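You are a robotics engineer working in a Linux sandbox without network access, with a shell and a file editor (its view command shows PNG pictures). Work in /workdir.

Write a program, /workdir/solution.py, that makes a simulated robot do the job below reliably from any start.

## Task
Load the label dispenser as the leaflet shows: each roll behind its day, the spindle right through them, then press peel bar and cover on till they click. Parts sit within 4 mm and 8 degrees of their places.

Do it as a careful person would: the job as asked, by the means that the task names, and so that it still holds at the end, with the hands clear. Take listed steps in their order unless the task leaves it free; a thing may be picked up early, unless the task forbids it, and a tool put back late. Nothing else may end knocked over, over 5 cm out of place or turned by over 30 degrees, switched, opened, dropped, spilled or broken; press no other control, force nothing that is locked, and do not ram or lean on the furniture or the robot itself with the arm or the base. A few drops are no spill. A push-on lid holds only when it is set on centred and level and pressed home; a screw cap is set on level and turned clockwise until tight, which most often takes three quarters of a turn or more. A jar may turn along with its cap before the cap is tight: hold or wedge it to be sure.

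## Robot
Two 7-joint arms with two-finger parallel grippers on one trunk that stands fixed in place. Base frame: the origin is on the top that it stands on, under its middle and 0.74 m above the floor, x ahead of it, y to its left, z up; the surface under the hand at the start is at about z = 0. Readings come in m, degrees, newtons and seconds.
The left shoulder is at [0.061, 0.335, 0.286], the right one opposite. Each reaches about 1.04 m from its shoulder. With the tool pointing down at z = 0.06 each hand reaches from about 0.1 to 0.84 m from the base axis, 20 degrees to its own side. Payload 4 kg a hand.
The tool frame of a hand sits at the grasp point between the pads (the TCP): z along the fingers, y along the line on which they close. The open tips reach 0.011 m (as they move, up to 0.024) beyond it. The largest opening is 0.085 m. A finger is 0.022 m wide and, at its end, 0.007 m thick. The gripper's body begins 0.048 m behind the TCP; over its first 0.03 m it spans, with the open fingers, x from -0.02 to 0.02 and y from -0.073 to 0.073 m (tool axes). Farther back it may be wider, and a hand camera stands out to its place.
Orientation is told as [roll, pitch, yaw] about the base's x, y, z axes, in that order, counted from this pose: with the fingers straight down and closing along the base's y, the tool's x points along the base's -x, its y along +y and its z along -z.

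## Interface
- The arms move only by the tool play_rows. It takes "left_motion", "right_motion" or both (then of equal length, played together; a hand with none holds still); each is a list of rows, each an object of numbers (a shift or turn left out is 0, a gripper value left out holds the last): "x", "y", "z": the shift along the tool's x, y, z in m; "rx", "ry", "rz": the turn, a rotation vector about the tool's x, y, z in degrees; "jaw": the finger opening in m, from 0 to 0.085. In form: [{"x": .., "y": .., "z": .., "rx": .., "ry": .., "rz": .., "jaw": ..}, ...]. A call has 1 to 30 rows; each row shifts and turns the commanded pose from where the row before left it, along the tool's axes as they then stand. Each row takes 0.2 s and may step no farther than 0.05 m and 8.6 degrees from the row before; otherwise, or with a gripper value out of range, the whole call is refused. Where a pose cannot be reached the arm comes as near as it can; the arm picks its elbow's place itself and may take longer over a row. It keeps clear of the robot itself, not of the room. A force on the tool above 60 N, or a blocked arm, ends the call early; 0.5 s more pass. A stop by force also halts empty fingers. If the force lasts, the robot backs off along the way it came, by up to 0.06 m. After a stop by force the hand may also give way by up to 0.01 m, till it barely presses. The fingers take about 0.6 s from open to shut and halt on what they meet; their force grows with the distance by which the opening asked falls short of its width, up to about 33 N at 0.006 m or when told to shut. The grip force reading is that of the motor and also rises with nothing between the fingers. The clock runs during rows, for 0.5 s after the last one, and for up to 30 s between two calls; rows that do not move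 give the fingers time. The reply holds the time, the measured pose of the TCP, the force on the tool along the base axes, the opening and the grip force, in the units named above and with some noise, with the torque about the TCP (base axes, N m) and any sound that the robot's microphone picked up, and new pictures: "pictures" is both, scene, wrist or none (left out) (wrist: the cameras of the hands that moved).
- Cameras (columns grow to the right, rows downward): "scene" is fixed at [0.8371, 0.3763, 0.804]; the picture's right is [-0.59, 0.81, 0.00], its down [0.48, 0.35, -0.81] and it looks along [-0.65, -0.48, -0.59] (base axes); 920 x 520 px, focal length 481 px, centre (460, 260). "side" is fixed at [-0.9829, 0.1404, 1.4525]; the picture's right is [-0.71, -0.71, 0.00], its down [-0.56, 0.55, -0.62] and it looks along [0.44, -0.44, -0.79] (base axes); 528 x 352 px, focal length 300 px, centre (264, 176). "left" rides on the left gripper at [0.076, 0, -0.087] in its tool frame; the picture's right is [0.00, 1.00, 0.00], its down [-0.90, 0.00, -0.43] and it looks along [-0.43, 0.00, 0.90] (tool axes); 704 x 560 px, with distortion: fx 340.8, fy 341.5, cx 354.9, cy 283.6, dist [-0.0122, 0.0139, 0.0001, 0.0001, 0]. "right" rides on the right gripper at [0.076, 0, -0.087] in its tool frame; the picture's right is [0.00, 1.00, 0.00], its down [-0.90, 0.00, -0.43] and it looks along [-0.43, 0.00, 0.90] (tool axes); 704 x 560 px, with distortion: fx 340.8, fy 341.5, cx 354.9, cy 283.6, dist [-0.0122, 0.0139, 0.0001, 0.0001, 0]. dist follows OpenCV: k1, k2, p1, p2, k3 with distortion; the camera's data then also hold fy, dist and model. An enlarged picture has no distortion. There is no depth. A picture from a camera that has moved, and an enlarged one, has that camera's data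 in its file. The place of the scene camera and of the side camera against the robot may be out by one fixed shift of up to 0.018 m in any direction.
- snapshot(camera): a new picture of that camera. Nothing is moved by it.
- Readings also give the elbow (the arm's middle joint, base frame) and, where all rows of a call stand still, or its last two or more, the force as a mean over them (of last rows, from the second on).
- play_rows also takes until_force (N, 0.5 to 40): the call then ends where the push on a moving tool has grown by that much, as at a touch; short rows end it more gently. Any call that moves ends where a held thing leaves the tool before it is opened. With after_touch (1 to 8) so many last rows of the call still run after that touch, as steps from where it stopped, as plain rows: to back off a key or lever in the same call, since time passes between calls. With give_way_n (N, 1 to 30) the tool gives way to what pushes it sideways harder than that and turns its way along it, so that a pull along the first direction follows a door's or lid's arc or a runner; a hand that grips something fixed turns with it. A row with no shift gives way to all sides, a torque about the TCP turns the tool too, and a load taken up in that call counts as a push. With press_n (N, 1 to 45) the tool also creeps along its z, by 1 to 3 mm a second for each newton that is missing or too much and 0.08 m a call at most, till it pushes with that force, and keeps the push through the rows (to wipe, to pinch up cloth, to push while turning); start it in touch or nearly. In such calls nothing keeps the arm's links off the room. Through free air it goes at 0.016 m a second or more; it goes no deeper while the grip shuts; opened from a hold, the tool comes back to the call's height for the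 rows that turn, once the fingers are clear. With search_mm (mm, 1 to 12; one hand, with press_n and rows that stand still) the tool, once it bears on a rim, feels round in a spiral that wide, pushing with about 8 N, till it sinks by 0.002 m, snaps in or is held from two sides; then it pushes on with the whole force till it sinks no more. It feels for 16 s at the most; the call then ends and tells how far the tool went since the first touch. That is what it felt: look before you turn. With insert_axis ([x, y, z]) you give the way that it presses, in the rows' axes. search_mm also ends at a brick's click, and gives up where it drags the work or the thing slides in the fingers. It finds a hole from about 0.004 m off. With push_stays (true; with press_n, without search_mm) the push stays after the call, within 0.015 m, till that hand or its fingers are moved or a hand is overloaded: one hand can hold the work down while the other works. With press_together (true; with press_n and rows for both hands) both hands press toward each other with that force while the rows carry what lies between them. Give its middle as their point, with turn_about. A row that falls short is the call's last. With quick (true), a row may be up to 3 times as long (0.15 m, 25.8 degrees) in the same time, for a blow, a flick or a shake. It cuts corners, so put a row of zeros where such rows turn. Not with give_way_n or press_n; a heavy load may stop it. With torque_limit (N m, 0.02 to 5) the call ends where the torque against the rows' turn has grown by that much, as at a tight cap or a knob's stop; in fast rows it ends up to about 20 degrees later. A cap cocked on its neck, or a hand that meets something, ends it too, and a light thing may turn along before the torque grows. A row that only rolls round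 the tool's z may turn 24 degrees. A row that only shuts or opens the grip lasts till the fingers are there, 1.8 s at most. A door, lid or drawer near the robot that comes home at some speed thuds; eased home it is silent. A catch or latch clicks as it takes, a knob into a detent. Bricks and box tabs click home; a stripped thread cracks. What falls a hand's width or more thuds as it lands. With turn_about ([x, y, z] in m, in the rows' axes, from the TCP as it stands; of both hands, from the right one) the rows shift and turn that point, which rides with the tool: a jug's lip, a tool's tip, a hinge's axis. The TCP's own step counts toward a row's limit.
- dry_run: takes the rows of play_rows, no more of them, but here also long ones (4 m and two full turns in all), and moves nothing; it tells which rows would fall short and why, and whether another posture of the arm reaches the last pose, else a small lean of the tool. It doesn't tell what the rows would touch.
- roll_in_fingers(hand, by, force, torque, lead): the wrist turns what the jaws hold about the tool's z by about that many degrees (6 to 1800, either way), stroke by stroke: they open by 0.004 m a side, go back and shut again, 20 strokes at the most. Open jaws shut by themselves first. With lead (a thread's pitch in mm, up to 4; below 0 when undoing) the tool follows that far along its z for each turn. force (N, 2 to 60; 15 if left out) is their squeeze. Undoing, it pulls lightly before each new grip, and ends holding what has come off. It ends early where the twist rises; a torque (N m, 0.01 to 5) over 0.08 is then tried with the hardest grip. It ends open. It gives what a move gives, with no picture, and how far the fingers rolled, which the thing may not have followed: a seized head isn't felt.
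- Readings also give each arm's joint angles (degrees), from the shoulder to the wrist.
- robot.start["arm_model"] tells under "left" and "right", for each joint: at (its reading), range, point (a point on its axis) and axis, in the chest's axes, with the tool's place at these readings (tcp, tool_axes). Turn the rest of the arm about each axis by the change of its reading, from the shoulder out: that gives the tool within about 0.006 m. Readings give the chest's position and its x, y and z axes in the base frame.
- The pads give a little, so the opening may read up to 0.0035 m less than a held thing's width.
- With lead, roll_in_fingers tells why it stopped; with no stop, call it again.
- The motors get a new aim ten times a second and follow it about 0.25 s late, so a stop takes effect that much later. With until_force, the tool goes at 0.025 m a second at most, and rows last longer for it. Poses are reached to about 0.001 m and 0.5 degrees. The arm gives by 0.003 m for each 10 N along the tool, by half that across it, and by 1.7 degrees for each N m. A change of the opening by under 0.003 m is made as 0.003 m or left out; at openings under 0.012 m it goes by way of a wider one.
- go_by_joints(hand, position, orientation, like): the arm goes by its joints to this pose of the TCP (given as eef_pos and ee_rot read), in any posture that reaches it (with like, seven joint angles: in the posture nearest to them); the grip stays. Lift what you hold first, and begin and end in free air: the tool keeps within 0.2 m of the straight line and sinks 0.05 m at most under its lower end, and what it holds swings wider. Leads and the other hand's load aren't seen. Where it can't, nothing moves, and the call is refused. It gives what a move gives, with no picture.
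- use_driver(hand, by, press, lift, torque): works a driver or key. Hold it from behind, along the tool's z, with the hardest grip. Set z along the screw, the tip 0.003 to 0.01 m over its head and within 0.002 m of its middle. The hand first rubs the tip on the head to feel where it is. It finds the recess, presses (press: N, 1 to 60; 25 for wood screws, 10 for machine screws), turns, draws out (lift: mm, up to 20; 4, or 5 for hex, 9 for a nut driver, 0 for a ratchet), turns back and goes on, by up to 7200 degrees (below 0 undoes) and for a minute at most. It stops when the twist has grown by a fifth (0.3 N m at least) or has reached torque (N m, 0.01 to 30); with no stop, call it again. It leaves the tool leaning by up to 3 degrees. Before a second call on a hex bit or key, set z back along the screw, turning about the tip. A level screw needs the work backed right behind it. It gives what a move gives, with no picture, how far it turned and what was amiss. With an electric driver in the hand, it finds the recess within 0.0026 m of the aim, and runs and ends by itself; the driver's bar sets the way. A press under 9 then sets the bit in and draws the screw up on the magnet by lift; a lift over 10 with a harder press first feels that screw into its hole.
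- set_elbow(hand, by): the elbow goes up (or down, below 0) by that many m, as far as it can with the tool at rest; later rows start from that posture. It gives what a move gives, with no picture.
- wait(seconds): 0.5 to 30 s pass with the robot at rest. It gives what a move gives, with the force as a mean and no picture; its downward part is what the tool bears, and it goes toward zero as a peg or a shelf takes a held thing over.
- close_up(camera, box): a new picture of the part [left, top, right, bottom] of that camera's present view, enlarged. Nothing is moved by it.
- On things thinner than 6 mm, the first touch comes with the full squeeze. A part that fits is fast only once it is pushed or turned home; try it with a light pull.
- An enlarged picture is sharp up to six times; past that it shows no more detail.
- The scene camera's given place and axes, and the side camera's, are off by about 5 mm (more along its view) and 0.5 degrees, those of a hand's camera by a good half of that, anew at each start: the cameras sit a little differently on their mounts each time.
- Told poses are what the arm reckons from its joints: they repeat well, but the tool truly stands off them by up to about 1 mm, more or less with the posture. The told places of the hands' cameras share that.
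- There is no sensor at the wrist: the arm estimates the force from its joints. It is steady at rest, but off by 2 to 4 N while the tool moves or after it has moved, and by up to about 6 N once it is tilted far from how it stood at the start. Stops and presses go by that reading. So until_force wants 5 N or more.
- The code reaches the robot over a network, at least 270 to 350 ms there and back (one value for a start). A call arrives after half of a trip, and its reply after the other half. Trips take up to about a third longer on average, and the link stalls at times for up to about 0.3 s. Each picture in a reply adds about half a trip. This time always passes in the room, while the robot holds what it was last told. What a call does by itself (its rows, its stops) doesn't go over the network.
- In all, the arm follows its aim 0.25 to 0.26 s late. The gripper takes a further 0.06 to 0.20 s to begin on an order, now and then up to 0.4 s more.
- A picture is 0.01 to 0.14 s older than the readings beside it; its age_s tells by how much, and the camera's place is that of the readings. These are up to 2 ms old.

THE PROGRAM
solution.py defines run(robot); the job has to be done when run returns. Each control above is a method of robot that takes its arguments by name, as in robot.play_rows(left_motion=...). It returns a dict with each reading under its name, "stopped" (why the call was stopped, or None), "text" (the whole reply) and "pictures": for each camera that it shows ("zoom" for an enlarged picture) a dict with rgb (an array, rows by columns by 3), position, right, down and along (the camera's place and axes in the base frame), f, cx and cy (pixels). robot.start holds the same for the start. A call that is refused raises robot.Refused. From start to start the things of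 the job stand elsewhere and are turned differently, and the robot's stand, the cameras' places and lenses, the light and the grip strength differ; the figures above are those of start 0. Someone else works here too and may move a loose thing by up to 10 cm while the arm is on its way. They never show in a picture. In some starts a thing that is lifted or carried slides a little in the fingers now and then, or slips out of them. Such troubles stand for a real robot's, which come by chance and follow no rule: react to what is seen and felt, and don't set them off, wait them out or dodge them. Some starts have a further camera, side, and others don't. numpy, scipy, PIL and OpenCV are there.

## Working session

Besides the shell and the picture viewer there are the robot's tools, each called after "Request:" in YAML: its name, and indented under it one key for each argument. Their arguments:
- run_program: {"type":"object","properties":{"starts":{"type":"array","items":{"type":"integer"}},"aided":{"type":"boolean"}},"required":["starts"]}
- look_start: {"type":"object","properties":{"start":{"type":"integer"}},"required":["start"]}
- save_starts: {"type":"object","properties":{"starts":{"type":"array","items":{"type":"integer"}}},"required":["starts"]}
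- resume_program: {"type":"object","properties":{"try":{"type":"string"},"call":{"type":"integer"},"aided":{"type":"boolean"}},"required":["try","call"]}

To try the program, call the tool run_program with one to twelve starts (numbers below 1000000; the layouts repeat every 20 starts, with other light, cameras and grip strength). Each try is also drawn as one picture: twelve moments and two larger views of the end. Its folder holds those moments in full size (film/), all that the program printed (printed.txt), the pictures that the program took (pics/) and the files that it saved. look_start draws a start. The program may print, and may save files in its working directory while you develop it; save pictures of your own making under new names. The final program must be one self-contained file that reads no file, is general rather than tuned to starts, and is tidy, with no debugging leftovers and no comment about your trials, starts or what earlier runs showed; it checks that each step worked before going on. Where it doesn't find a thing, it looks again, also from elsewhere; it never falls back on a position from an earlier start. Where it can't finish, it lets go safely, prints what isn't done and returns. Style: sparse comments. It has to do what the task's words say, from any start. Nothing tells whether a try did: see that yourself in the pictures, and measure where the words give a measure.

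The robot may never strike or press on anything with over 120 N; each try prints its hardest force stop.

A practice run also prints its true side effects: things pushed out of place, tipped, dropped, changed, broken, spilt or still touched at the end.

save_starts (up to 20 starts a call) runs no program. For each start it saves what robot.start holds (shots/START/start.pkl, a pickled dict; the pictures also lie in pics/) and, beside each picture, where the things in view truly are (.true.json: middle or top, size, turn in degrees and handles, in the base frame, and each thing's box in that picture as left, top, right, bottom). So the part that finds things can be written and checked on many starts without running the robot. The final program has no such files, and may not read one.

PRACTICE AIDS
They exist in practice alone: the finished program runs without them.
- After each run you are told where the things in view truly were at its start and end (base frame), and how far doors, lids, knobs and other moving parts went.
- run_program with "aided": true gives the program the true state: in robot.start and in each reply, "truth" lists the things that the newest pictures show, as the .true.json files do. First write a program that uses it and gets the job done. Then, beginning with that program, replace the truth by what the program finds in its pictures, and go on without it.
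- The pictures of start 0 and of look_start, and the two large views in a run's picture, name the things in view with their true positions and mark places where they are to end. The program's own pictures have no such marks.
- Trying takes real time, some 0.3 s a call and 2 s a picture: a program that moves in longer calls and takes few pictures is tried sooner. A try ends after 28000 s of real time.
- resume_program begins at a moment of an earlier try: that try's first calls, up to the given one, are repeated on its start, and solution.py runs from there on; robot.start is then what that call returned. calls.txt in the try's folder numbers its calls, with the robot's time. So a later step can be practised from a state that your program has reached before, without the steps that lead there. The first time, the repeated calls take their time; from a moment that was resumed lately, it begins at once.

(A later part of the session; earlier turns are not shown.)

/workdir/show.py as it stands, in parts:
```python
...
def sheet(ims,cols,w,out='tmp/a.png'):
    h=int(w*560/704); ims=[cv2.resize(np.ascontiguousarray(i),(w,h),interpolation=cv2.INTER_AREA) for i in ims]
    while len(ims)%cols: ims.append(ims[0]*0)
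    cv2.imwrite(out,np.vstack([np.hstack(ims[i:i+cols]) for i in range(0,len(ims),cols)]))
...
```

Request:
run_program:
  starts: [200,201,202,203,204,205,206,207,208,209]

```text
start 200: the program ran to its end; ended at 632 s after 317 calls; force stops 0; side effects: none; picture: runs/056_start200/film.png
truly, at the start (base frame, m): label dispenser middle [0.28, -0.039, 0.032], turned 151.0 degrees; monday label roll middle [0.244, 0.243, 0.034], turned 7.0 degrees; tuesday label roll middle [0.339, 0.17, 0.034], turned 7.0 degrees; wednesday label roll middle [0.319, 0.336, 0.034], turned 7.0 degrees; thursday label roll middle [0.251, 0.187, 0.034], turned 7.0 degrees; friday label roll middle [0.326, 0.281, 0.034], turned 7.0 degrees; saturday label roll middle [0.237, 0.298, 0.034], turned 7.0 degrees; sunday label roll middle [0.332, 0.225, 0.034], turned 7.0 degrees; roll spindle middle [0.312, -0.322, 0.021], turned 179.0 degrees; peel bar middle [0.346, -0.32, 0.023], turned -91.0 degrees; dispenser cover middle [0.413, -0.321, 0.025], turned -91.0 degrees; roll board middle [0.286, 0.248, 0.007], turned -83.0 degrees; label dispenser leaflet middle [0.581, -0.036, 0.133], turned -87.0 degrees; parts rest middle [0.371, -0.32, 0.01], turned -91.0 degrees
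truly, at the end (base frame, m): label dispenser middle [0.255, -0.025, 0.032], turned -90.0 degrees; monday label roll middle [0.282, 0.066, 0.036], turned 0.0 degrees; tuesday label roll middle [0.282, 0.036, 0.035], turned 180.0 degrees; wednesday label roll middle [0.282, 0.006, 0.035], turned 180.0 degrees; thursday label roll middle [0.282, -0.024, 0.035], turned 0.0 degrees; friday label roll middle [0.282, -0.054, 0.035], turned 180.0 degrees; saturday label roll middle [0.282, -0.084, 0.036], turned 0.0 degrees; sunday label roll middle [0.282, -0.114, 0.035], turned 180.0 degrees; roll spindle middle [0.283, -0.038, 0.034], turned 180.0 degrees; peel bar middle [0.226, -0.025, 0.023], turned -90.0 degrees; dispenser cover middle [0.282, -0.025, 0.065], turned -90.0 degrees; parts rest middle [0.371, -0.32, 0.01], turned -91.0 degrees; green t-shirt middle [0.392, -0.728, 0.044], its own corners (two of the hem, then the upper outer ends) [[0.297, -0.737, 0.005], [0.402, -0.708, 0.002], [0.311, -0.857, 0.012], [0.322, -0.668, 0.001]], the middle of its top edge [0.503, -0.76, 0.005], 12% lying open; roll board middle [0.286, 0.248, 0.007], turned -83.0 degrees

start 201: the program ran to its end; ended at 673 s after 322 calls; force stops 0; side effects: none; picture: runs/056_start201/film.png
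truly, at the start (base frame, m): label dispenser middle [0.257, 0.014, 0.032], turned -151.0 degrees; monday label roll middle [0.257, 0.294, 0.034], turned 2.0 degrees; tuesday label roll middle [0.346, 0.213, 0.034], turned 2.0 degrees; wednesday label roll middle [0.34, 0.381, 0.034], turned 2.0 degrees; thursday label roll middle [0.259, 0.238, 0.034], turned 2.0 degrees; friday label roll middle [0.342, 0.325, 0.034], turned 2.0 degrees; saturday label roll middle [0.255, 0.35, 0.034], turned 2.0 degrees; sunday label roll middle [0.344, 0.269, 0.034], turned 2.0 degrees; roll spindle middle [0.316, -0.272, 0.021], turned 180.0 degrees; peel bar middle [0.35, -0.27, 0.023], turned -90.0 degrees; dispenser cover middle [0.417, -0.27, 0.025], turned -90.0 degrees; label dispenser leaflet middle [0.565, 0.117, 0.133], turned -79.0 degrees; parts rest middle [0.375, -0.27, 0.01], turned -90.0 degrees; roll board middle [0.3, 0.295, 0.007], turned -88.0 degrees
truly, at the end (base frame, m): label dispenser middle [0.255, 0.021, 0.032], turned -90.0 degrees; monday label roll middle [0.281, 0.111, 0.036], turned 0.0 degrees; tuesday label roll middle [0.282, 0.082, 0.035], turned 180.0 degrees; wednesday label roll middle [0.282, 0.052, 0.035], turned -180.0 degrees; thursday label roll middle [0.282, 0.022, 0.036], turned 0.0 degrees; friday label roll middle [0.282, -0.008, 0.035], turned 180.0 degrees; saturday label roll middle [0.282, -0.038, 0.036], turned 0.0 degrees; sunday label roll middle [0.282, -0.068, 0.035], turned 180.0 degrees; roll spindle middle [0.282, 0.007, 0.034], turned -180.0 degrees; peel bar middle [0.226, 0.021, 0.023], turned -90.0 degrees; dispenser cover middle [0.282, 0.021, 0.065], turned -90.0 degrees; green t-shirt middle [0.392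, -0.677, 0.044], its own corners (two of the hem, then the upper outer ends) [[0.297, -0.687, 0.005], [0.402, -0.658, 0.002], [0.312, -0.807, 0.012], [0.322, -0.617, 0.001]], the middle of its top edge [0.503, -0.71, 0.005], 12% lying open; parts rest middle [0.376, -0.27, 0.01], turned -90.0 degrees; roll board middle [0.299, 0.295, 0.007], turned -88.0 degrees; label dispenser leaflet middle [0.565, 0.117, 0.133], turned -79.0 degrees; rinse pipe middle [0.52, 0.4, -0.155], turned -90.0 degrees
truly, parts that move: brown delivery carton back wall turns from 90 (shut) to 0 (open) degrees: 178 at the start, 178 to 178 on the way, 178 at the end; brown delivery carton back top flap turns from 90 (shut) to 0 (open) degrees: 0 at the start, 0 to 0 on the way, 0 at the end; brown delivery carton left wall turns from 90 (shut) to 0 (open) degrees: 2 at the start, 2 to 2 on the way, 2 at the end; brown delivery carton left top flap turns from 90 (shut) to 0 (open) degrees: 0 at the start, 0 to 0 on the way, 0 at the end

start 202: the program ran to its end; ended at 632 s after 315 calls; force stops 0; side effects: none; picture: runs/056_start202/film.png
truly, at the start (base frame, m): label dispenser middle [0.333, 0.137, 0.032], turned 84.0 degrees; monday label roll middle [0.249, 0.391, 0.034], turned 10.0 degrees; tuesday label roll middle [0.349, 0.324, 0.034], turned 10.0 degrees; wednesday label roll middle [0.319, 0.489, 0.034], turned 10.0 degrees; thursday label roll middle [0.259, 0.336, 0.034], turned 10.0 degrees; friday label roll middle [0.329, 0.434, 0.034], turned 10.0 degrees; saturday label roll middle [0.239, 0.446, 0.034], turned 10.0 degrees; sunday label roll middle [0.339, 0.379, 0.034], turned 10.0 degrees; roll spindle middle [0.315, -0.174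, 0.021], turned 179.0 degrees; peel bar middle [0.349, -0.172, 0.023], turned -91.0 degrees; dispenser cover middle [0.416, -0.173, 0.025], turned -91.0 degrees; label dispenser leaflet middle [0.582, 0.077, 0.133], turned -87.0 degrees; parts rest middle [0.374, -0.173, 0.01], turned -91.0 degrees; roll board middle [0.292, 0.399, 0.007], turned -80.0 degrees
truly, at the end (base frame, m): label dispenser middle [0.256, 0.124, 0.032], turned -90.0 degrees; monday label roll middle [0.283, 0.215, 0.036], turned 0.0 degrees; tuesday label roll middle [0.283, 0.185, 0.035], turned -180.0 degrees; wednesday label roll middle [0.283, 0.155, 0.035], turned -180.0 degrees; thursday label roll middle [0.283, 0.125, 0.036], turned 0.0 degrees; friday label roll middle [0.283, 0.095, 0.035], turned -180.0 degrees; saturday label roll middle [0.284, 0.065, 0.036], turned 0.0 degrees; sunday label roll middle [0.284, 0.035, 0.035], turned 180.0 degrees; roll spindle middle [0.283, 0.11, 0.034], turned -180.0 degrees; peel bar middle [0.227, 0.124, 0.023], turned -90.0 degrees; dispenser cover middle [0.283, 0.124, 0.065], turned -90.0 degrees; green t-shirt middle [0.392, -0.578, 0.044], its own corners (two of the hem, then the upper outer ends) [[0.297, -0.587, 0.005], [0.402, -0.558, 0.002], [0.311, -0.707, 0.012], [0.322, -0.518, 0.001]], the middle of its top edge [0.503, -0.61, 0.005], 12% lying open; roll board middle [0.292, 0.399, 0.007], turned -80.0 degrees; parts rest middle [0.374, -0.173, 0.01], turned -91.0 degrees; label dispenser leaflet middle [0.582, 0.077, 0.133], turned -87.0 degrees

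start 203: the program ran to its end; ended at 737 s after 365 calls; force stops 0; side effects: none; picture: runs/056_start203/film.png
truly, at the start (base frame, m): label dispenser middle [0.285, 0.023, 0.032], turned 128.0 degrees; monday label roll middle [0.248, 0.315, 0.034], turned -3.0 degrees; tuesday label roll middle [0.33, 0.227, 0.034], turned -3.0 degrees; wednesday label roll middle [0.339, 0.394, 0.034], turned -3.0 degrees; thursday label roll middle [0.246, 0.259, 0.034], turned -3.0 degrees; friday label roll middle [0.336, 0.339, 0.034], turned -3.0 degrees; saturday label roll middle [0.251, 0.371, 0.034], turned -3.0 degrees; sunday label roll middle [0.333, 0.283, 0.034], turned -3.0 degrees; roll spindle middle [0.308, -0.284, 0.021], turned 180.0 degrees; peel bar middle [0.342, -0.282, 0.023], turned -90.0 degrees; dispenser cover middle [0.409, -0.283, 0.025], turned -90.0 degrees; label dispenser leaflet middle [0.576, 0.057, 0.133], turned -90.0 degrees; parts rest middle [0.367, -0.283, 0.01], turned -90.0 degrees; roll board middle [0.291, 0.313, 0.007], turned -93.0 degrees
truly, at the end (base frame, m): label dispenser middle [0.256, 0.027, 0.032], turned -90.0 degrees; monday label roll middle [0.283, 0.117, 0.036], turned 0.0 degrees; tuesday label roll middle [0.283, 0.088, 0.035], turned 180.0 degrees; wednesday label roll middle [0.283, 0.058, 0.035], turned 180.0 degrees; thursday label roll middle [0.283, 0.028, 0.036], turned 0.0 degrees; friday label roll middle [0.283, -0.003, 0.035], turned 180.0 degrees; saturday label roll middle [0.283, -0.033, 0.036], turned 0.0 degrees; sunday label roll middle [0.283, -0.064, 0.035], turned 180.0 degrees; roll spindle middle [0.283, 0.013, 0.034], turned 180.0 degrees; peel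 bar middle [0.227, 0.027, 0.023], turned -90.0 degrees; dispenser cover middle [0.283, 0.027, 0.065], turned -90.0 degrees; green t-shirt middle [0.392, -0.678, 0.044], its own corners (two of the hem, then the upper outer ends) [[0.297, -0.687, 0.005], [0.402, -0.658, 0.002], [0.311, -0.807, 0.012], [0.322, -0.618, 0.001]], the middle of its top edge [0.503, -0.71, 0.005], 12% lying open; parts rest middle [0.367, -0.283, 0.01], turned -91.0 degrees; roll board middle [0.292, 0.313, 0.007], turned -93.0 degrees
truly, parts that move: brown delivery carton back bottom flap turns from 90 (shut) to 0 (open) degrees: 0 at the start, 0 to 0 on the way, 0 at the end; brown delivery carton left bottom flap turns from 90 (shut) to 0 (open) degrees: 0 at the start, 0 to 0 on the way, 0 at the end; brown delivery carton front bottom flap turns from 90 (shut) to 0 (open) degrees: 0 at the start, 0 to 0 on the way, 0 at the end
Sunday roll: it does not go down into its bay
cover: it slipped out of the fingers

start 204: the program ran to its end; ended at 642 s after 317 calls; force stops 0; side effects: none; picture: runs/056_start204/film.png
truly, at the start (base frame, m): label dispenser middle [0.274, 0.133, 0.032], turned 149.0 degrees; monday label roll middle [0.245, 0.399, 0.034], turned -2.0 degrees; tuesday label roll middle [0.328, 0.312, 0.034], turned -2.0 degrees; wednesday label roll middle [0.334, 0.48, 0.034], turned -2.0 degrees; thursday label roll middle [0.243, 0.343, 0.034], turned -2.0 degrees; friday label roll middle [0.332, 0.424, 0.034], turned -2.0 degrees; saturday label roll middle [0.247, 0.455, 0.034], turned -2.0 degrees; sunday label roll middle [0.33, 0.368, 0.034], turned -2.0 degrees; roll spindle middle [0.308, -0.197, 0.021], turned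 -179.0 degrees; peel bar middle [0.343, -0.194, 0.023], turned -89.0 degrees; dispenser cover middle [0.41, -0.193, 0.025], turned -89.0 degrees; label dispenser leaflet middle [0.579, 0.061, 0.133], turned -95.0 degrees; parts rest middle [0.368, -0.194, 0.01], turned -89.0 degrees; roll board middle [0.288, 0.398, 0.007], turned -92.0 degrees
truly, at the end (base frame, m): label dispenser middle [0.256, 0.125, 0.032], turned -90.0 degrees; monday label roll middle [0.283, 0.216, 0.036], turned 0.0 degrees; tuesday label roll middle [0.283, 0.186, 0.035], turned 180.0 degrees; wednesday label roll middle [0.283, 0.156, 0.035], turned 180.0 degrees; thursday label roll middle [0.283, 0.126, 0.035], turned 0.0 degrees; friday label roll middle [0.283, 0.096, 0.035], turned 180.0 degrees; saturday label roll middle [0.283, 0.066, 0.036], turned 0.0 degrees; sunday label roll middle [0.283, 0.036, 0.035], turned 180.0 degrees; roll spindle middle [0.283, 0.111, 0.034], turned -180.0 degrees; peel bar middle [0.227, 0.125, 0.023], turned -90.0 degrees; dispenser cover middle [0.283, 0.125, 0.065], turned -90.0 degrees; green t-shirt middle [0.392, -0.578, 0.044], its own corners (two of the hem, then the upper outer ends) [[0.297, -0.587, 0.005], [0.402, -0.558, 0.002], [0.311, -0.707, 0.012], [0.322, -0.518, 0.001]], the middle of its top edge [0.503, -0.61, 0.005], 12% lying open; roll board middle [0.288, 0.398, 0.007], turned -92.0 degrees; parts rest middle [0.368, -0.193, 0.01], turned -89.0 degrees; rinse pipe middle [0.52, 0.5, -0.155], turned -90.0 degrees

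start 205: the program ran to its end; ended at 626 s after 315 calls; force stops 0; side effects: none; picture: runs/056_start205/film.png
truly, at the start (base frame, m): label dispenser middle [0.258, 0.026, 0.032], turned 176.0 degrees; monday label roll middle [0.252, 0.312, 0.034], turned 4.0 degrees; tuesday label roll middle [0.343, 0.234, 0.034], turned 4.0 degrees; wednesday label roll middle [0.332, 0.401, 0.034], turned 4.0 degrees; thursday label roll middle [0.255, 0.256, 0.034], turned 4.0 degrees; friday label roll middle [0.336, 0.345, 0.034], turned 4.0 degrees; saturday label roll middle [0.248, 0.368, 0.034], turned 4.0 degrees; sunday label roll middle [0.339, 0.29, 0.034], turned 4.0 degrees; roll spindle middle [0.307, -0.253, 0.021], turned -177.0 degrees; peel bar middle [0.341, -0.25, 0.023], turned -87.0 degrees; dispenser cover middle [0.408, -0.247, 0.025], turned -87.0 degrees; label dispenser leaflet middle [0.576, 0.016, 0.133], turned -89.0 degrees; parts rest middle [0.366, -0.248, 0.01], turned -87.0 degrees; roll board middle [0.295, 0.315, 0.007], turned -86.0 degrees
truly, at the end (base frame, m): label dispenser middle [0.255, 0.044, 0.032], turned -90.0 degrees; monday label roll middle [0.282, 0.133, 0.036], turned 0.0 degrees; tuesday label roll middle [0.282, 0.104, 0.035], turned 180.0 degrees; wednesday label roll middle [0.282, 0.073, 0.035], turned 180.0 degrees; thursday label roll middle [0.282, 0.043, 0.036], turned 0.0 degrees; friday label roll middle [0.282, 0.014, 0.035], turned 180.0 degrees; saturday label roll middle [0.282, -0.017, 0.036], turned 0.0 degrees; sunday label roll middle [0.281, -0.046, 0.035], turned 180.0 degrees; roll spindle middle [0.282, 0.031, 0.034], turned 180.0 degrees; peel bar middle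 [0.226, 0.045, 0.023], turned -90.0 degrees; dispenser cover middle [0.282, 0.044, 0.065], turned -90.0 degrees; green t-shirt middle [0.392, -0.678, 0.044], its own corners (two of the hem, then the upper outer ends) [[0.297, -0.687, 0.005], [0.402, -0.658, 0.002], [0.311, -0.807, 0.012], [0.322, -0.618, 0.001]], the middle of its top edge [0.503, -0.71, 0.005], 12% lying open; roll board middle [0.296, 0.315, 0.007], turned -86.0 degrees; parts rest middle [0.366, -0.248, 0.01], turned -87.0 degrees

start 206: the program ran to its end; ended at 629 s after 314 calls; force stops 0; side effects: none; picture: runs/056_start206/film.png
truly, at the start (base frame, m): label dispenser middle [0.294, 0.119, 0.032], turned -175.0 degrees; monday label roll middle [0.246, 0.353, 0.034], turned 9.0 degrees; tuesday label roll middle [0.344, 0.284, 0.034], turned 9.0 degrees; wednesday label roll middle [0.317, 0.45, 0.034], turned 9.0 degrees; thursday label roll middle [0.255, 0.298, 0.034], turned 9.0 degrees; friday label roll middle [0.326, 0.395, 0.034], turned 9.0 degrees; saturday label roll middle [0.236, 0.408, 0.034], turned 9.0 degrees; sunday label roll middle [0.335, 0.34, 0.034], turned 9.0 degrees; roll spindle middle [0.314, -0.229, 0.021], turned 179.0 degrees; peel bar middle [0.349, -0.227, 0.023], turned -91.0 degrees; dispenser cover middle [0.416, -0.229, 0.025], turned -91.0 degrees; label dispenser leaflet middle [0.579, 0.042, 0.133], turned -93.0 degrees; roll board middle [0.288, 0.36, 0.007], turned -81.0 degrees; parts rest middle [0.374, -0.228, 0.01], turned -91.0 degrees
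truly, at the end (base frame, m): label dispenser middle [0.257, 0.074, 0.032], turned -90.0 degrees; monday label roll middle [0.284, 0.165, 0.036], turned 0.0 degrees; tuesday label roll middle [0.284, 0.134, 0.035], turned 180.0 degrees; wednesday label roll middle [0.284, 0.104, 0.035], turned 180.0 degrees; thursday label roll middle [0.284, 0.075, 0.036], turned 0.0 degrees; friday label roll middle [0.283, 0.044, 0.035], turned 180.0 degrees; saturday label roll middle [0.283, 0.015, 0.036], turned 0.0 degrees; sunday label roll middle [0.283, -0.015, 0.035], turned 0.0 degrees; roll spindle middle [0.284, 0.06, 0.034], turned 180.0 degrees; peel bar middle [0.228, 0.074, 0.023], turned -90.0 degrees; dispenser cover middle [0.284, 0.074, 0.065], turned -90.0 degrees; green t-shirt middle [0.392, -0.627, 0.044], its own corners (two of the hem, then the upper outer ends) [[0.297, -0.637, 0.005], [0.402, -0.608, 0.002], [0.312, -0.757, 0.012], [0.322, -0.567, 0.001]], the middle of its top edge [0.503, -0.66, 0.005], 12% lying open; roll board middle [0.288, 0.36, 0.007], turned -81.0 degrees; parts rest middle [0.374, -0.228, 0.01], turned -91.0 degrees

start 207: the program ran to its end; ended at 783 s after 406 calls; force stops 0; side effects: none; picture: runs/056_start207/film.png
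truly, at the start (base frame, m): label dispenser middle [0.248, 0.014, 0.032], turned -99.0 degrees; monday label roll middle [0.245, 0.284, 0.034], turned 10.0 degrees; tuesday label roll middle [0.344, 0.217, 0.034], turned 10.0 degrees; wednesday label roll middle [0.315, 0.382, 0.034], turned 10.0 degrees; thursday label roll middle [0.255, 0.229, 0.034], turned 10.0 degrees; friday label roll middle [0.325, 0.327, 0.034], turned 10.0 degrees; saturday label roll middle [0.235, 0.339, 0.034], turned 10.0 degrees; sunday label roll middle [0.335, 0.272, 0.034], turned 10.0 degrees; roll spindle middle [0.316, -0.272, 0.021], turned 180.0 degrees; peel bar middle [0.358, -0.252, 0.023], turned 90.0 degrees; dispenser cover middle [0.417, -0.27, 0.025], turned -90.0 degrees; label dispenser leaflet middle [0.582, 0.042, 0.133], turned -92.0 degrees; parts rest middle [0.375, -0.27, 0.01], turned -90.0 degrees; roll board middle [0.287, 0.292, 0.007], turned -80.0 degrees
truly, at the end (base frame, m): label dispenser middle [0.255, 0.016, 0.032], turned -90.0 degrees; monday label roll middle [0.282, 0.106, 0.036], turned 0.0 degrees; tuesday label roll middle [0.282, 0.076, 0.035], turned 180.0 degrees; wednesday label roll middle [0.282, 0.046, 0.035], turned 180.0 degrees; thursday label roll middle [0.282, 0.016, 0.036], turned 0.0 degrees; friday label roll middle [0.282, -0.013, 0.035], turned 180.0 degrees; saturday label roll middle [0.282, -0.043, 0.035], turned 180.0 degrees; sunday label roll middle [0.281, -0.074, 0.035], turned 180.0 degrees; roll spindle middle [0.282, 0.002, 0.034], turned 180.0 degrees; peel bar middle [0.226, 0.016, 0.023], turned 90.0 degrees; dispenser cover middle [0.282, 0.016, 0.065], turned -90.0 degrees; green t-shirt middle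 [0.392, -0.678, 0.044], its own corners (two of the hem, then the upper outer ends) [[0.297, -0.687, 0.005], [0.402, -0.658, 0.002], [0.311, -0.807, 0.012], [0.322, -0.618, 0.001]], the middle of its top edge [0.503, -0.71, 0.005], 12% lying open; parts rest middle [0.375, -0.27, 0.01], turned -90.0 degrees; roll board middle [0.287, 0.292, 0.007], turned -80.0 degrees
Saturday roll: it slipped out of the fingers

start 208: the program ran to its end; ended at 646 s after 319 calls; force stops 0; side effects: none; picture: runs/056_start208/film.png
truly, at the start (base frame, m): label dispenser middle [0.296, -0.018, 0.032], turned 153.0 degrees; monday label roll middle [0.256, 0.244, 0.034], turned 2.0 degrees; tuesday label roll middle [0.345, 0.163, 0.034], turned 2.0 degrees; wednesday label roll middle [0.339, 0.33, 0.034], turned 2.0 degrees; thursday label roll middle [0.258, 0.188, 0.034], turned 2.0 degrees; friday label roll middle [0.341, 0.274, 0.034], turned 2.0 degrees; saturday label roll middle [0.254, 0.3, 0.034], turned 2.0 degrees; sunday label roll middle [0.343, 0.219, 0.034], turned 2.0 degrees; roll spindle middle [0.303, -0.38, 0.021], turned -175.0 degrees; peel bar middle [0.337, -0.374, 0.023], turned -85.0 degrees; dispenser cover middle [0.404, -0.368, 0.025], turned -85.0 degrees; label dispenser leaflet middle [0.555, 0.033, 0.133], turned -93.0 degrees; roll board middle [0.299, 0.245, 0.007], turned -88.0 degrees; parts rest middle [0.362, -0.372, 0.01], turned -85.0 degrees
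truly, at the end (base frame, m): label dispenser middle [0.256, -0.04, 0.032], turned -90.0 degrees; monday label roll middle [0.283, 0.05, 0.036], turned 0.0 degrees; tuesday label roll middle [0.283, 0.021, 0.035], turned 180.0 degrees; wednesday label roll middle [0.283, -0.01, 0.035], turned 180.0 degrees; thursday label roll middle [0.283, -0.04, 0.035], turned 0.0 degrees; friday label roll middle [0.283, -0.07, 0.035], turned 180.0 degrees; saturday label roll middle [0.283, -0.1, 0.036], turned 0.0 degrees; sunday label roll middle [0.283, -0.13, 0.035], turned 180.0 degrees; roll spindle middle [0.284, -0.053, 0.034], turned -180.0 degrees; peel bar middle [0.227, -0.04, 0.023], turned -90.0 degrees; dispenser cover middle [0.283, -0.04, 0.065], turned -90.0 degrees; parts rest middle [0.363, -0.372, 0.01], turned -85.0 degrees; green t-shirt middle [0.392, -0.728, 0.044], its own corners (two of the hem, then the upper outer ends) [[0.297, -0.737, 0.005], [0.402, -0.708, 0.002], [0.311, -0.857, 0.012], [0.322, -0.668, 0.001]], the middle of its top edge [0.503, -0.76, 0.005], 12% lying open; roll board middle [0.299, 0.245, 0.007], turned -88.0 degrees

start 209: the program ran to its end; ended at 616 s after 314 calls; force stops 0; side effects: none; picture: runs/056_start209/film.png
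truly, at the start (base frame, m): label dispenser middle [0.262, 0.038, 0.032], turned -102.0 degrees; monday label roll middle [0.237, 0.305, 0.034], turned 7.0 degrees; tuesday label roll middle [0.332, 0.231, 0.034], turned 7.0 degrees; wednesday label roll middle [0.313, 0.398, 0.034], turned 7.0 degrees; thursday label roll middle [0.244, 0.249, 0.034], turned 7.0 degrees; friday label roll middle [0.319, 0.342, 0.034], turned 7.0 degrees; saturday label roll middle [0.231, 0.36, 0.034], turned 7.0 degrees; sunday label roll middle [0.326, 0.287, 0.034], turned 7.0 degrees; roll spindle middle [0.304, -0.269, 0.021], turned -178.0 degrees; peel bar middle [0.338, -0.265, 0.023], turned -88.0 degrees; dispenser cover middle [0.405, -0.263, 0.025], turned -88.0 degrees; label dispenser leaflet middle [0.546, 0.143, 0.133], turned -86.0 degrees; roll board middle [0.28, 0.31, 0.007], turned -83.0 degrees; parts rest middle [0.363, -0.264, 0.01], turned -88.0 degrees
truly, at the end (base frame, m): label dispenser middle [0.256, 0.036, 0.032], turned -90.0 degrees; monday label roll middle [0.283, 0.126, 0.035], turned 0.0 degrees; tuesday label roll middle [0.283, 0.096, 0.035], turned 180.0 degrees; wednesday label roll middle [0.283, 0.065, 0.035], turned 180.0 degrees; thursday label roll middle [0.283, 0.036, 0.035], turned 0.0 degrees; friday label roll middle [0.283, 0.006, 0.035], turned 0.0 degrees; saturday label roll middle [0.283, -0.025, 0.035], turned 0.0 degrees; sunday label roll middle [0.282, -0.055, 0.035], turned 180.0 degrees; roll spindle middle [0.283, 0.022, 0.034], turned 180.0 degrees; peel bar middle [0.227, 0.036, 0.023], turned -91.0 degrees; dispenser cover middle [0.283, 0.036, 0.065], turned -90.0 degrees; green t-shirt middle [0.392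, -0.678, 0.044], its own corners (two of the hem, then the upper outer ends) [[0.297, -0.687, 0.005], [0.402, -0.658, 0.002], [0.311, -0.807, 0.012], [0.322, -0.618, 0.001]], the middle of its top edge [0.503, -0.71, 0.005], 12% lying open; parts rest middle [0.364, -0.264, 0.01], turned -88.0 degrees; roll board middle [0.28, 0.31, 0.007], turned -83.0 degrees; label dispenser leaflet middle [0.546, 0.143, 0.133], turned -86.0 degrees; rinse pipe middle [0.52, 0.4, -0.155], turned -90.0 degrees
truly, parts that move: brown delivery carton back wall turns from 90 (shut) to 0 (open) degrees: 178 at the start, 178 to 178 on the way, 178 at the end; brown delivery carton back top flap turns from 90 (shut) to 0 (open) degrees: 0 at the start, 0 to 0 on the way, 0 at the end; brown delivery carton left wall turns from 90 (shut) to 0 (open) degrees: 2 at the start, 2 to 2 on the way, 2 at the end; brown delivery carton left top flap turns from 90 (shut) to 0 (open) degrees: 0 at the start, 0 to 0 on the way, 0 at the end
```

View /workdir/runs/056_start203/film.png

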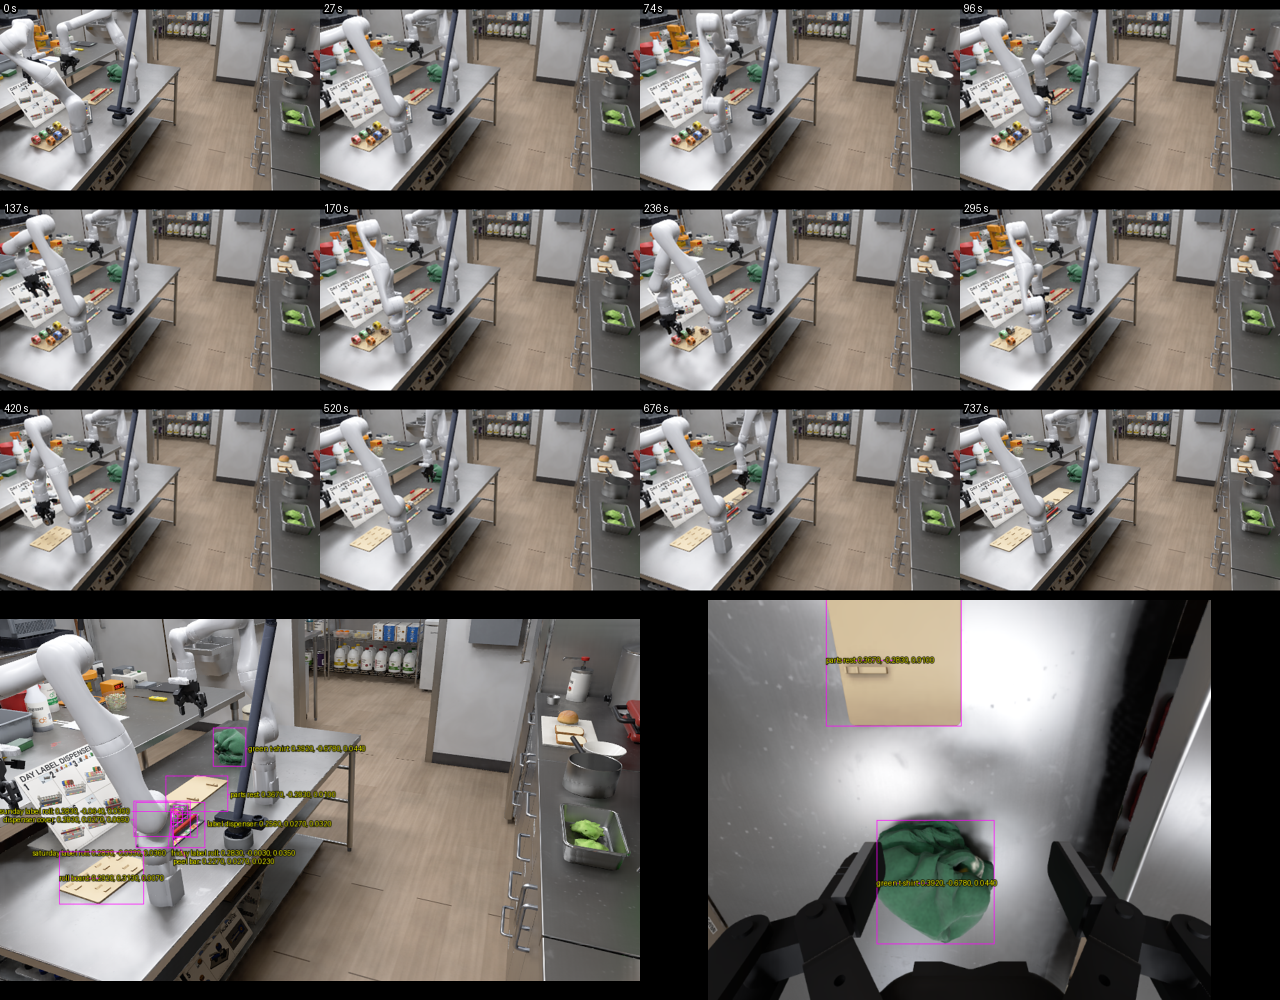

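```bash
cd /workdir; ls runs/056_start203 | head; for s in 200 201 202 203 204 205 206 207 208 209; do echo "== $s"; grep -n -i -o "heard[^.;]*\|left the tool[^.;]*" runs/056_start$s/calls.txt | head -12; done; sed -n 1,3p runs/056_start203/calls.txt | cut -c1-400; cat lg.py
```

```text
calls.txt
film
film.png
pics
printed.txt
solution.py
== 200
== 201
== 202
== 203
== 204
== 205
== 206
== 207
== 208
== 209
1 1.0 s play_rows
2 8.5 s go_by_joints
3 9.8 s play_rows
import sys,re
# lg.py run [from_call to_call] : compact log
L=open(f'runs/{sys.argv[1]}/log.txt').read().split('\n'); a,b=(int(sys.argv[2]),int(sys.argv[3])) if len(sys.argv)>3 else (0,10**6); n=0
for l in L:
    m=re.match(r'   #(\d+)',l)
    if m: n=int(m[1])
    if a<=n<=b and not l.startswith('   view') and 'in fit_in_depth' not in l:
        l=re.sub(r'; the commanded pose now.*?got','',l).replace("'until_force'",'uf').replace('stopped in ','').replace(' (left hand)','').replace(' (right hand)','')
        print(re.sub(r' +',' ',l)[:330])
```

```bash
cd /workdir && cat runs/056_start203/printed.txt; cat runs/056_start207/printed.txt; ls runs/056_start203/pics | grep png | tr '\n' ' '; echo; ls runs/056_start207/pics | grep png | tr '\n' ' '; cat show.py
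```

```text
Sunday roll: it does not go down into its bay
cover: it slipped out of the fingers
Saturday roll: it slipped out of the fingers
000_left.png 000_right.png 000_scene.png 000_side.png 008_right.png 012_left.png 016_zoom.png 019_zoom.png 023_zoom.png 026_zoom.png 030_zoom.png 033_zoom.png 037_zoom.png 040_zoom.png 043_zoom.png 049_right.png 051_right.png 069_zoom.png 073_zoom.png 075_zoom.png 077_zoom.png 082_zoom.png 084_zoom.png 090_left.png 098_zoom.png 101_zoom.png 103_zoom.png 107_zoom.png 109_zoom.png 116_left.png 124_zoom.png 126_zoom.png 129_zoom.png 132_zoom.png 135_zoom.png 142_left.png 149_zoom.png 152_zoom.png 154_zoom.png 157_zoom.png 160_zoom.png 166_left.png 174_zoom.png 176_zoom.png 178_zoom.png 182_zoom.png 184_zoom.png 191_left.png 198_zoom.png 200_zoom.png 203_zoom.png 206_zoom.png 208_zoom.png 215_left.png 222_zoom.png 224_zoom.png 226_zoom.png 229_zoom.png 232_zoom.png 234_zoom.png 241_left.png 254_zoom.png 256_zoom.png 258_zoom.png 262_zoom.png 264_zoom.png 270_left.png 279_zoom.png 281_zoom.png 283_zoom.png 286_zoom.png 288_zoom.png 290_zoom.png 294_zoom.png 296_right.png 303_left.png 305_left.png 307_left.png 309_left.png 332_right.png 337_right.png 339_zoom.png 341_zoom.png 345_zoom.png 347_zoom.png 354_right.png 369_zoom.png 371_zoom.png 373_zoom.png 377_right.png 379_right.png 388_zoom.png 390_zoom.png 392_zoom.png 396_left.png 398_left.png 405_left.png 414_zoom.png 
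000_left.png 000_right.png 000_scene.png 000_side.png 008_right.png 012_left.png 017_zoom.png 019_zoom.png 023_zoom.png 026_zoom.png 031_zoom.png 033_zoom.png 037_zoom.png 040_zoom.png 043_zoom.png 047_left.png 049_left.png 063_zoom.png 065_zoom.png 068_zoom.png 070_zoom.png 074_zoom.png 076_zoom.png 083_left.png 092_zoom.png 094_zoom.png 097_zoom.png 101_zoom.png 103_zoom.png 110_left.png 118_zoom.png 120_zoom.png 123_zoom.png 126_zoom.png 129_zoom.png 135_left.png 144_zoom.png 147_zoom.png 149_zoom.png 152_zoom.png 155_zoom.png 161_left.png 170_zoom.png 172_zoom.png 174_zoom.png 178_zoom.png 180_zoom.png 187_left.png 194_zoom.png 196_zoom.png 199_zoom.png 202_zoom.png 204_zoom.png 213_zoom.png 215_zoom.png 217_zoom.png 219_zoom.png 221_zoom.png 224_zoom.png 226_zoom.png 228_zoom.png 230_zoom.png 232_zoom.png 234_zoom.png 236_zoom.png 239_zoom.png 241_zoom.png 243_zoom.png 245_zoom.png 247_zoom.png 249_zoom.png 252_zoom.png 254_zoom.png 256_zoom.png 259_zoom.png 261_zoom.png 263_zoom.png 266_zoom.png 269_zoom.png 271_zoom.png 274_zoom.png 276_zoom.png 278_zoom.png 280_zoom.png 282_zoom.png 284_zoom.png 289_zoom.png 291_zoom.png 298_left.png 305_zoom.png 307_zoom.png 309_zoom.png 313_zoom.png 315_zoom.png 321_left.png 329_zoom.png 331_zoom.png 333_zoom.png 336_zoom.png 338_zoom.png 340_zoom.png 343_zoom.png 345_right.png 353_left.png 355_left.png 357_left.png 359_left.png 362_left.png 364_left.png 367_left.png 369_left.png 391_right.png 396_right.png 398_zoom.png 400_zoom.png 403_zoom.png 405_right.png 413_right.png 426_zoom.png 428_zoom.png 431_zoom.png 435_right.png 437_right.png 444_right.png 454_zoom.png import sys,pickle,cv2,numpy as np
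def im(run,i):
    d=pickle.load(open(f'runs/{run}/v{i:03d}.pkl','rb')); return cv2.imdecode(d['picture']['rgb'],1)[:,:,::-1]
def sheet(ims,cols,w,out='tmp/a.png'):
    h=int(w*560/704); ims=[cv2.resize(np.ascontiguousarray(i),(w,h),interpolation=cv2.INTER_AREA) for i in ims]
    while len(ims)%cols: ims.append(ims[0]*0)
    cv2.imwrite(out,np.vstack([np.hstack(ims[i:i+cols]) for i in range(0,len(ims),cols)]))
if __name__=='__main__':
    # show.py cols width run:i,i,i ...
    ims=[]
    for a in sys.argv[3:]:
        r,l=a.split(':'); ims+=[im(r,int(i)) for i in l.split(',')]
    sheet(ims,int(sys.argv[1]),int(sys.argv[2]))
```

```bash
cd /workdir && cat > sheet.py <<'E'
import sys,glob,cv2
from show import sheet
# sheet.py cols width out RUN:n,n,n
ims=[]
for a in sys.argv[4:]:
    r,l=a.split(':')
    for n in l.split(','):
        f=glob.glob(f'runs/{r}/pics/{int(n):03d}_*.png')[0]; i=cv2.resize(cv2.imread(f),(704,560)); cv2.putText(i,n,(10,50),0,1.6,(255,0,255),4); ims.append(i)
sheet(ims,int(sys.argv[1]),int(sys.argv[2]),sys.argv[3])
E
python3 sheet.py 4 380 tmp/a.png 056_start203:229,232,234,241,254,270,279,379,388,398,405,414
python3 sheet.py 6 260 tmp/b.png 056_start207:204,213,215,217,219,221,224,226,228,230,232,234,236,239,241,243,245,247,249,252,254,256,259,261,263,266,269,271,274,276,278,280,282,284,289,291
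```

```text
(no output)
```

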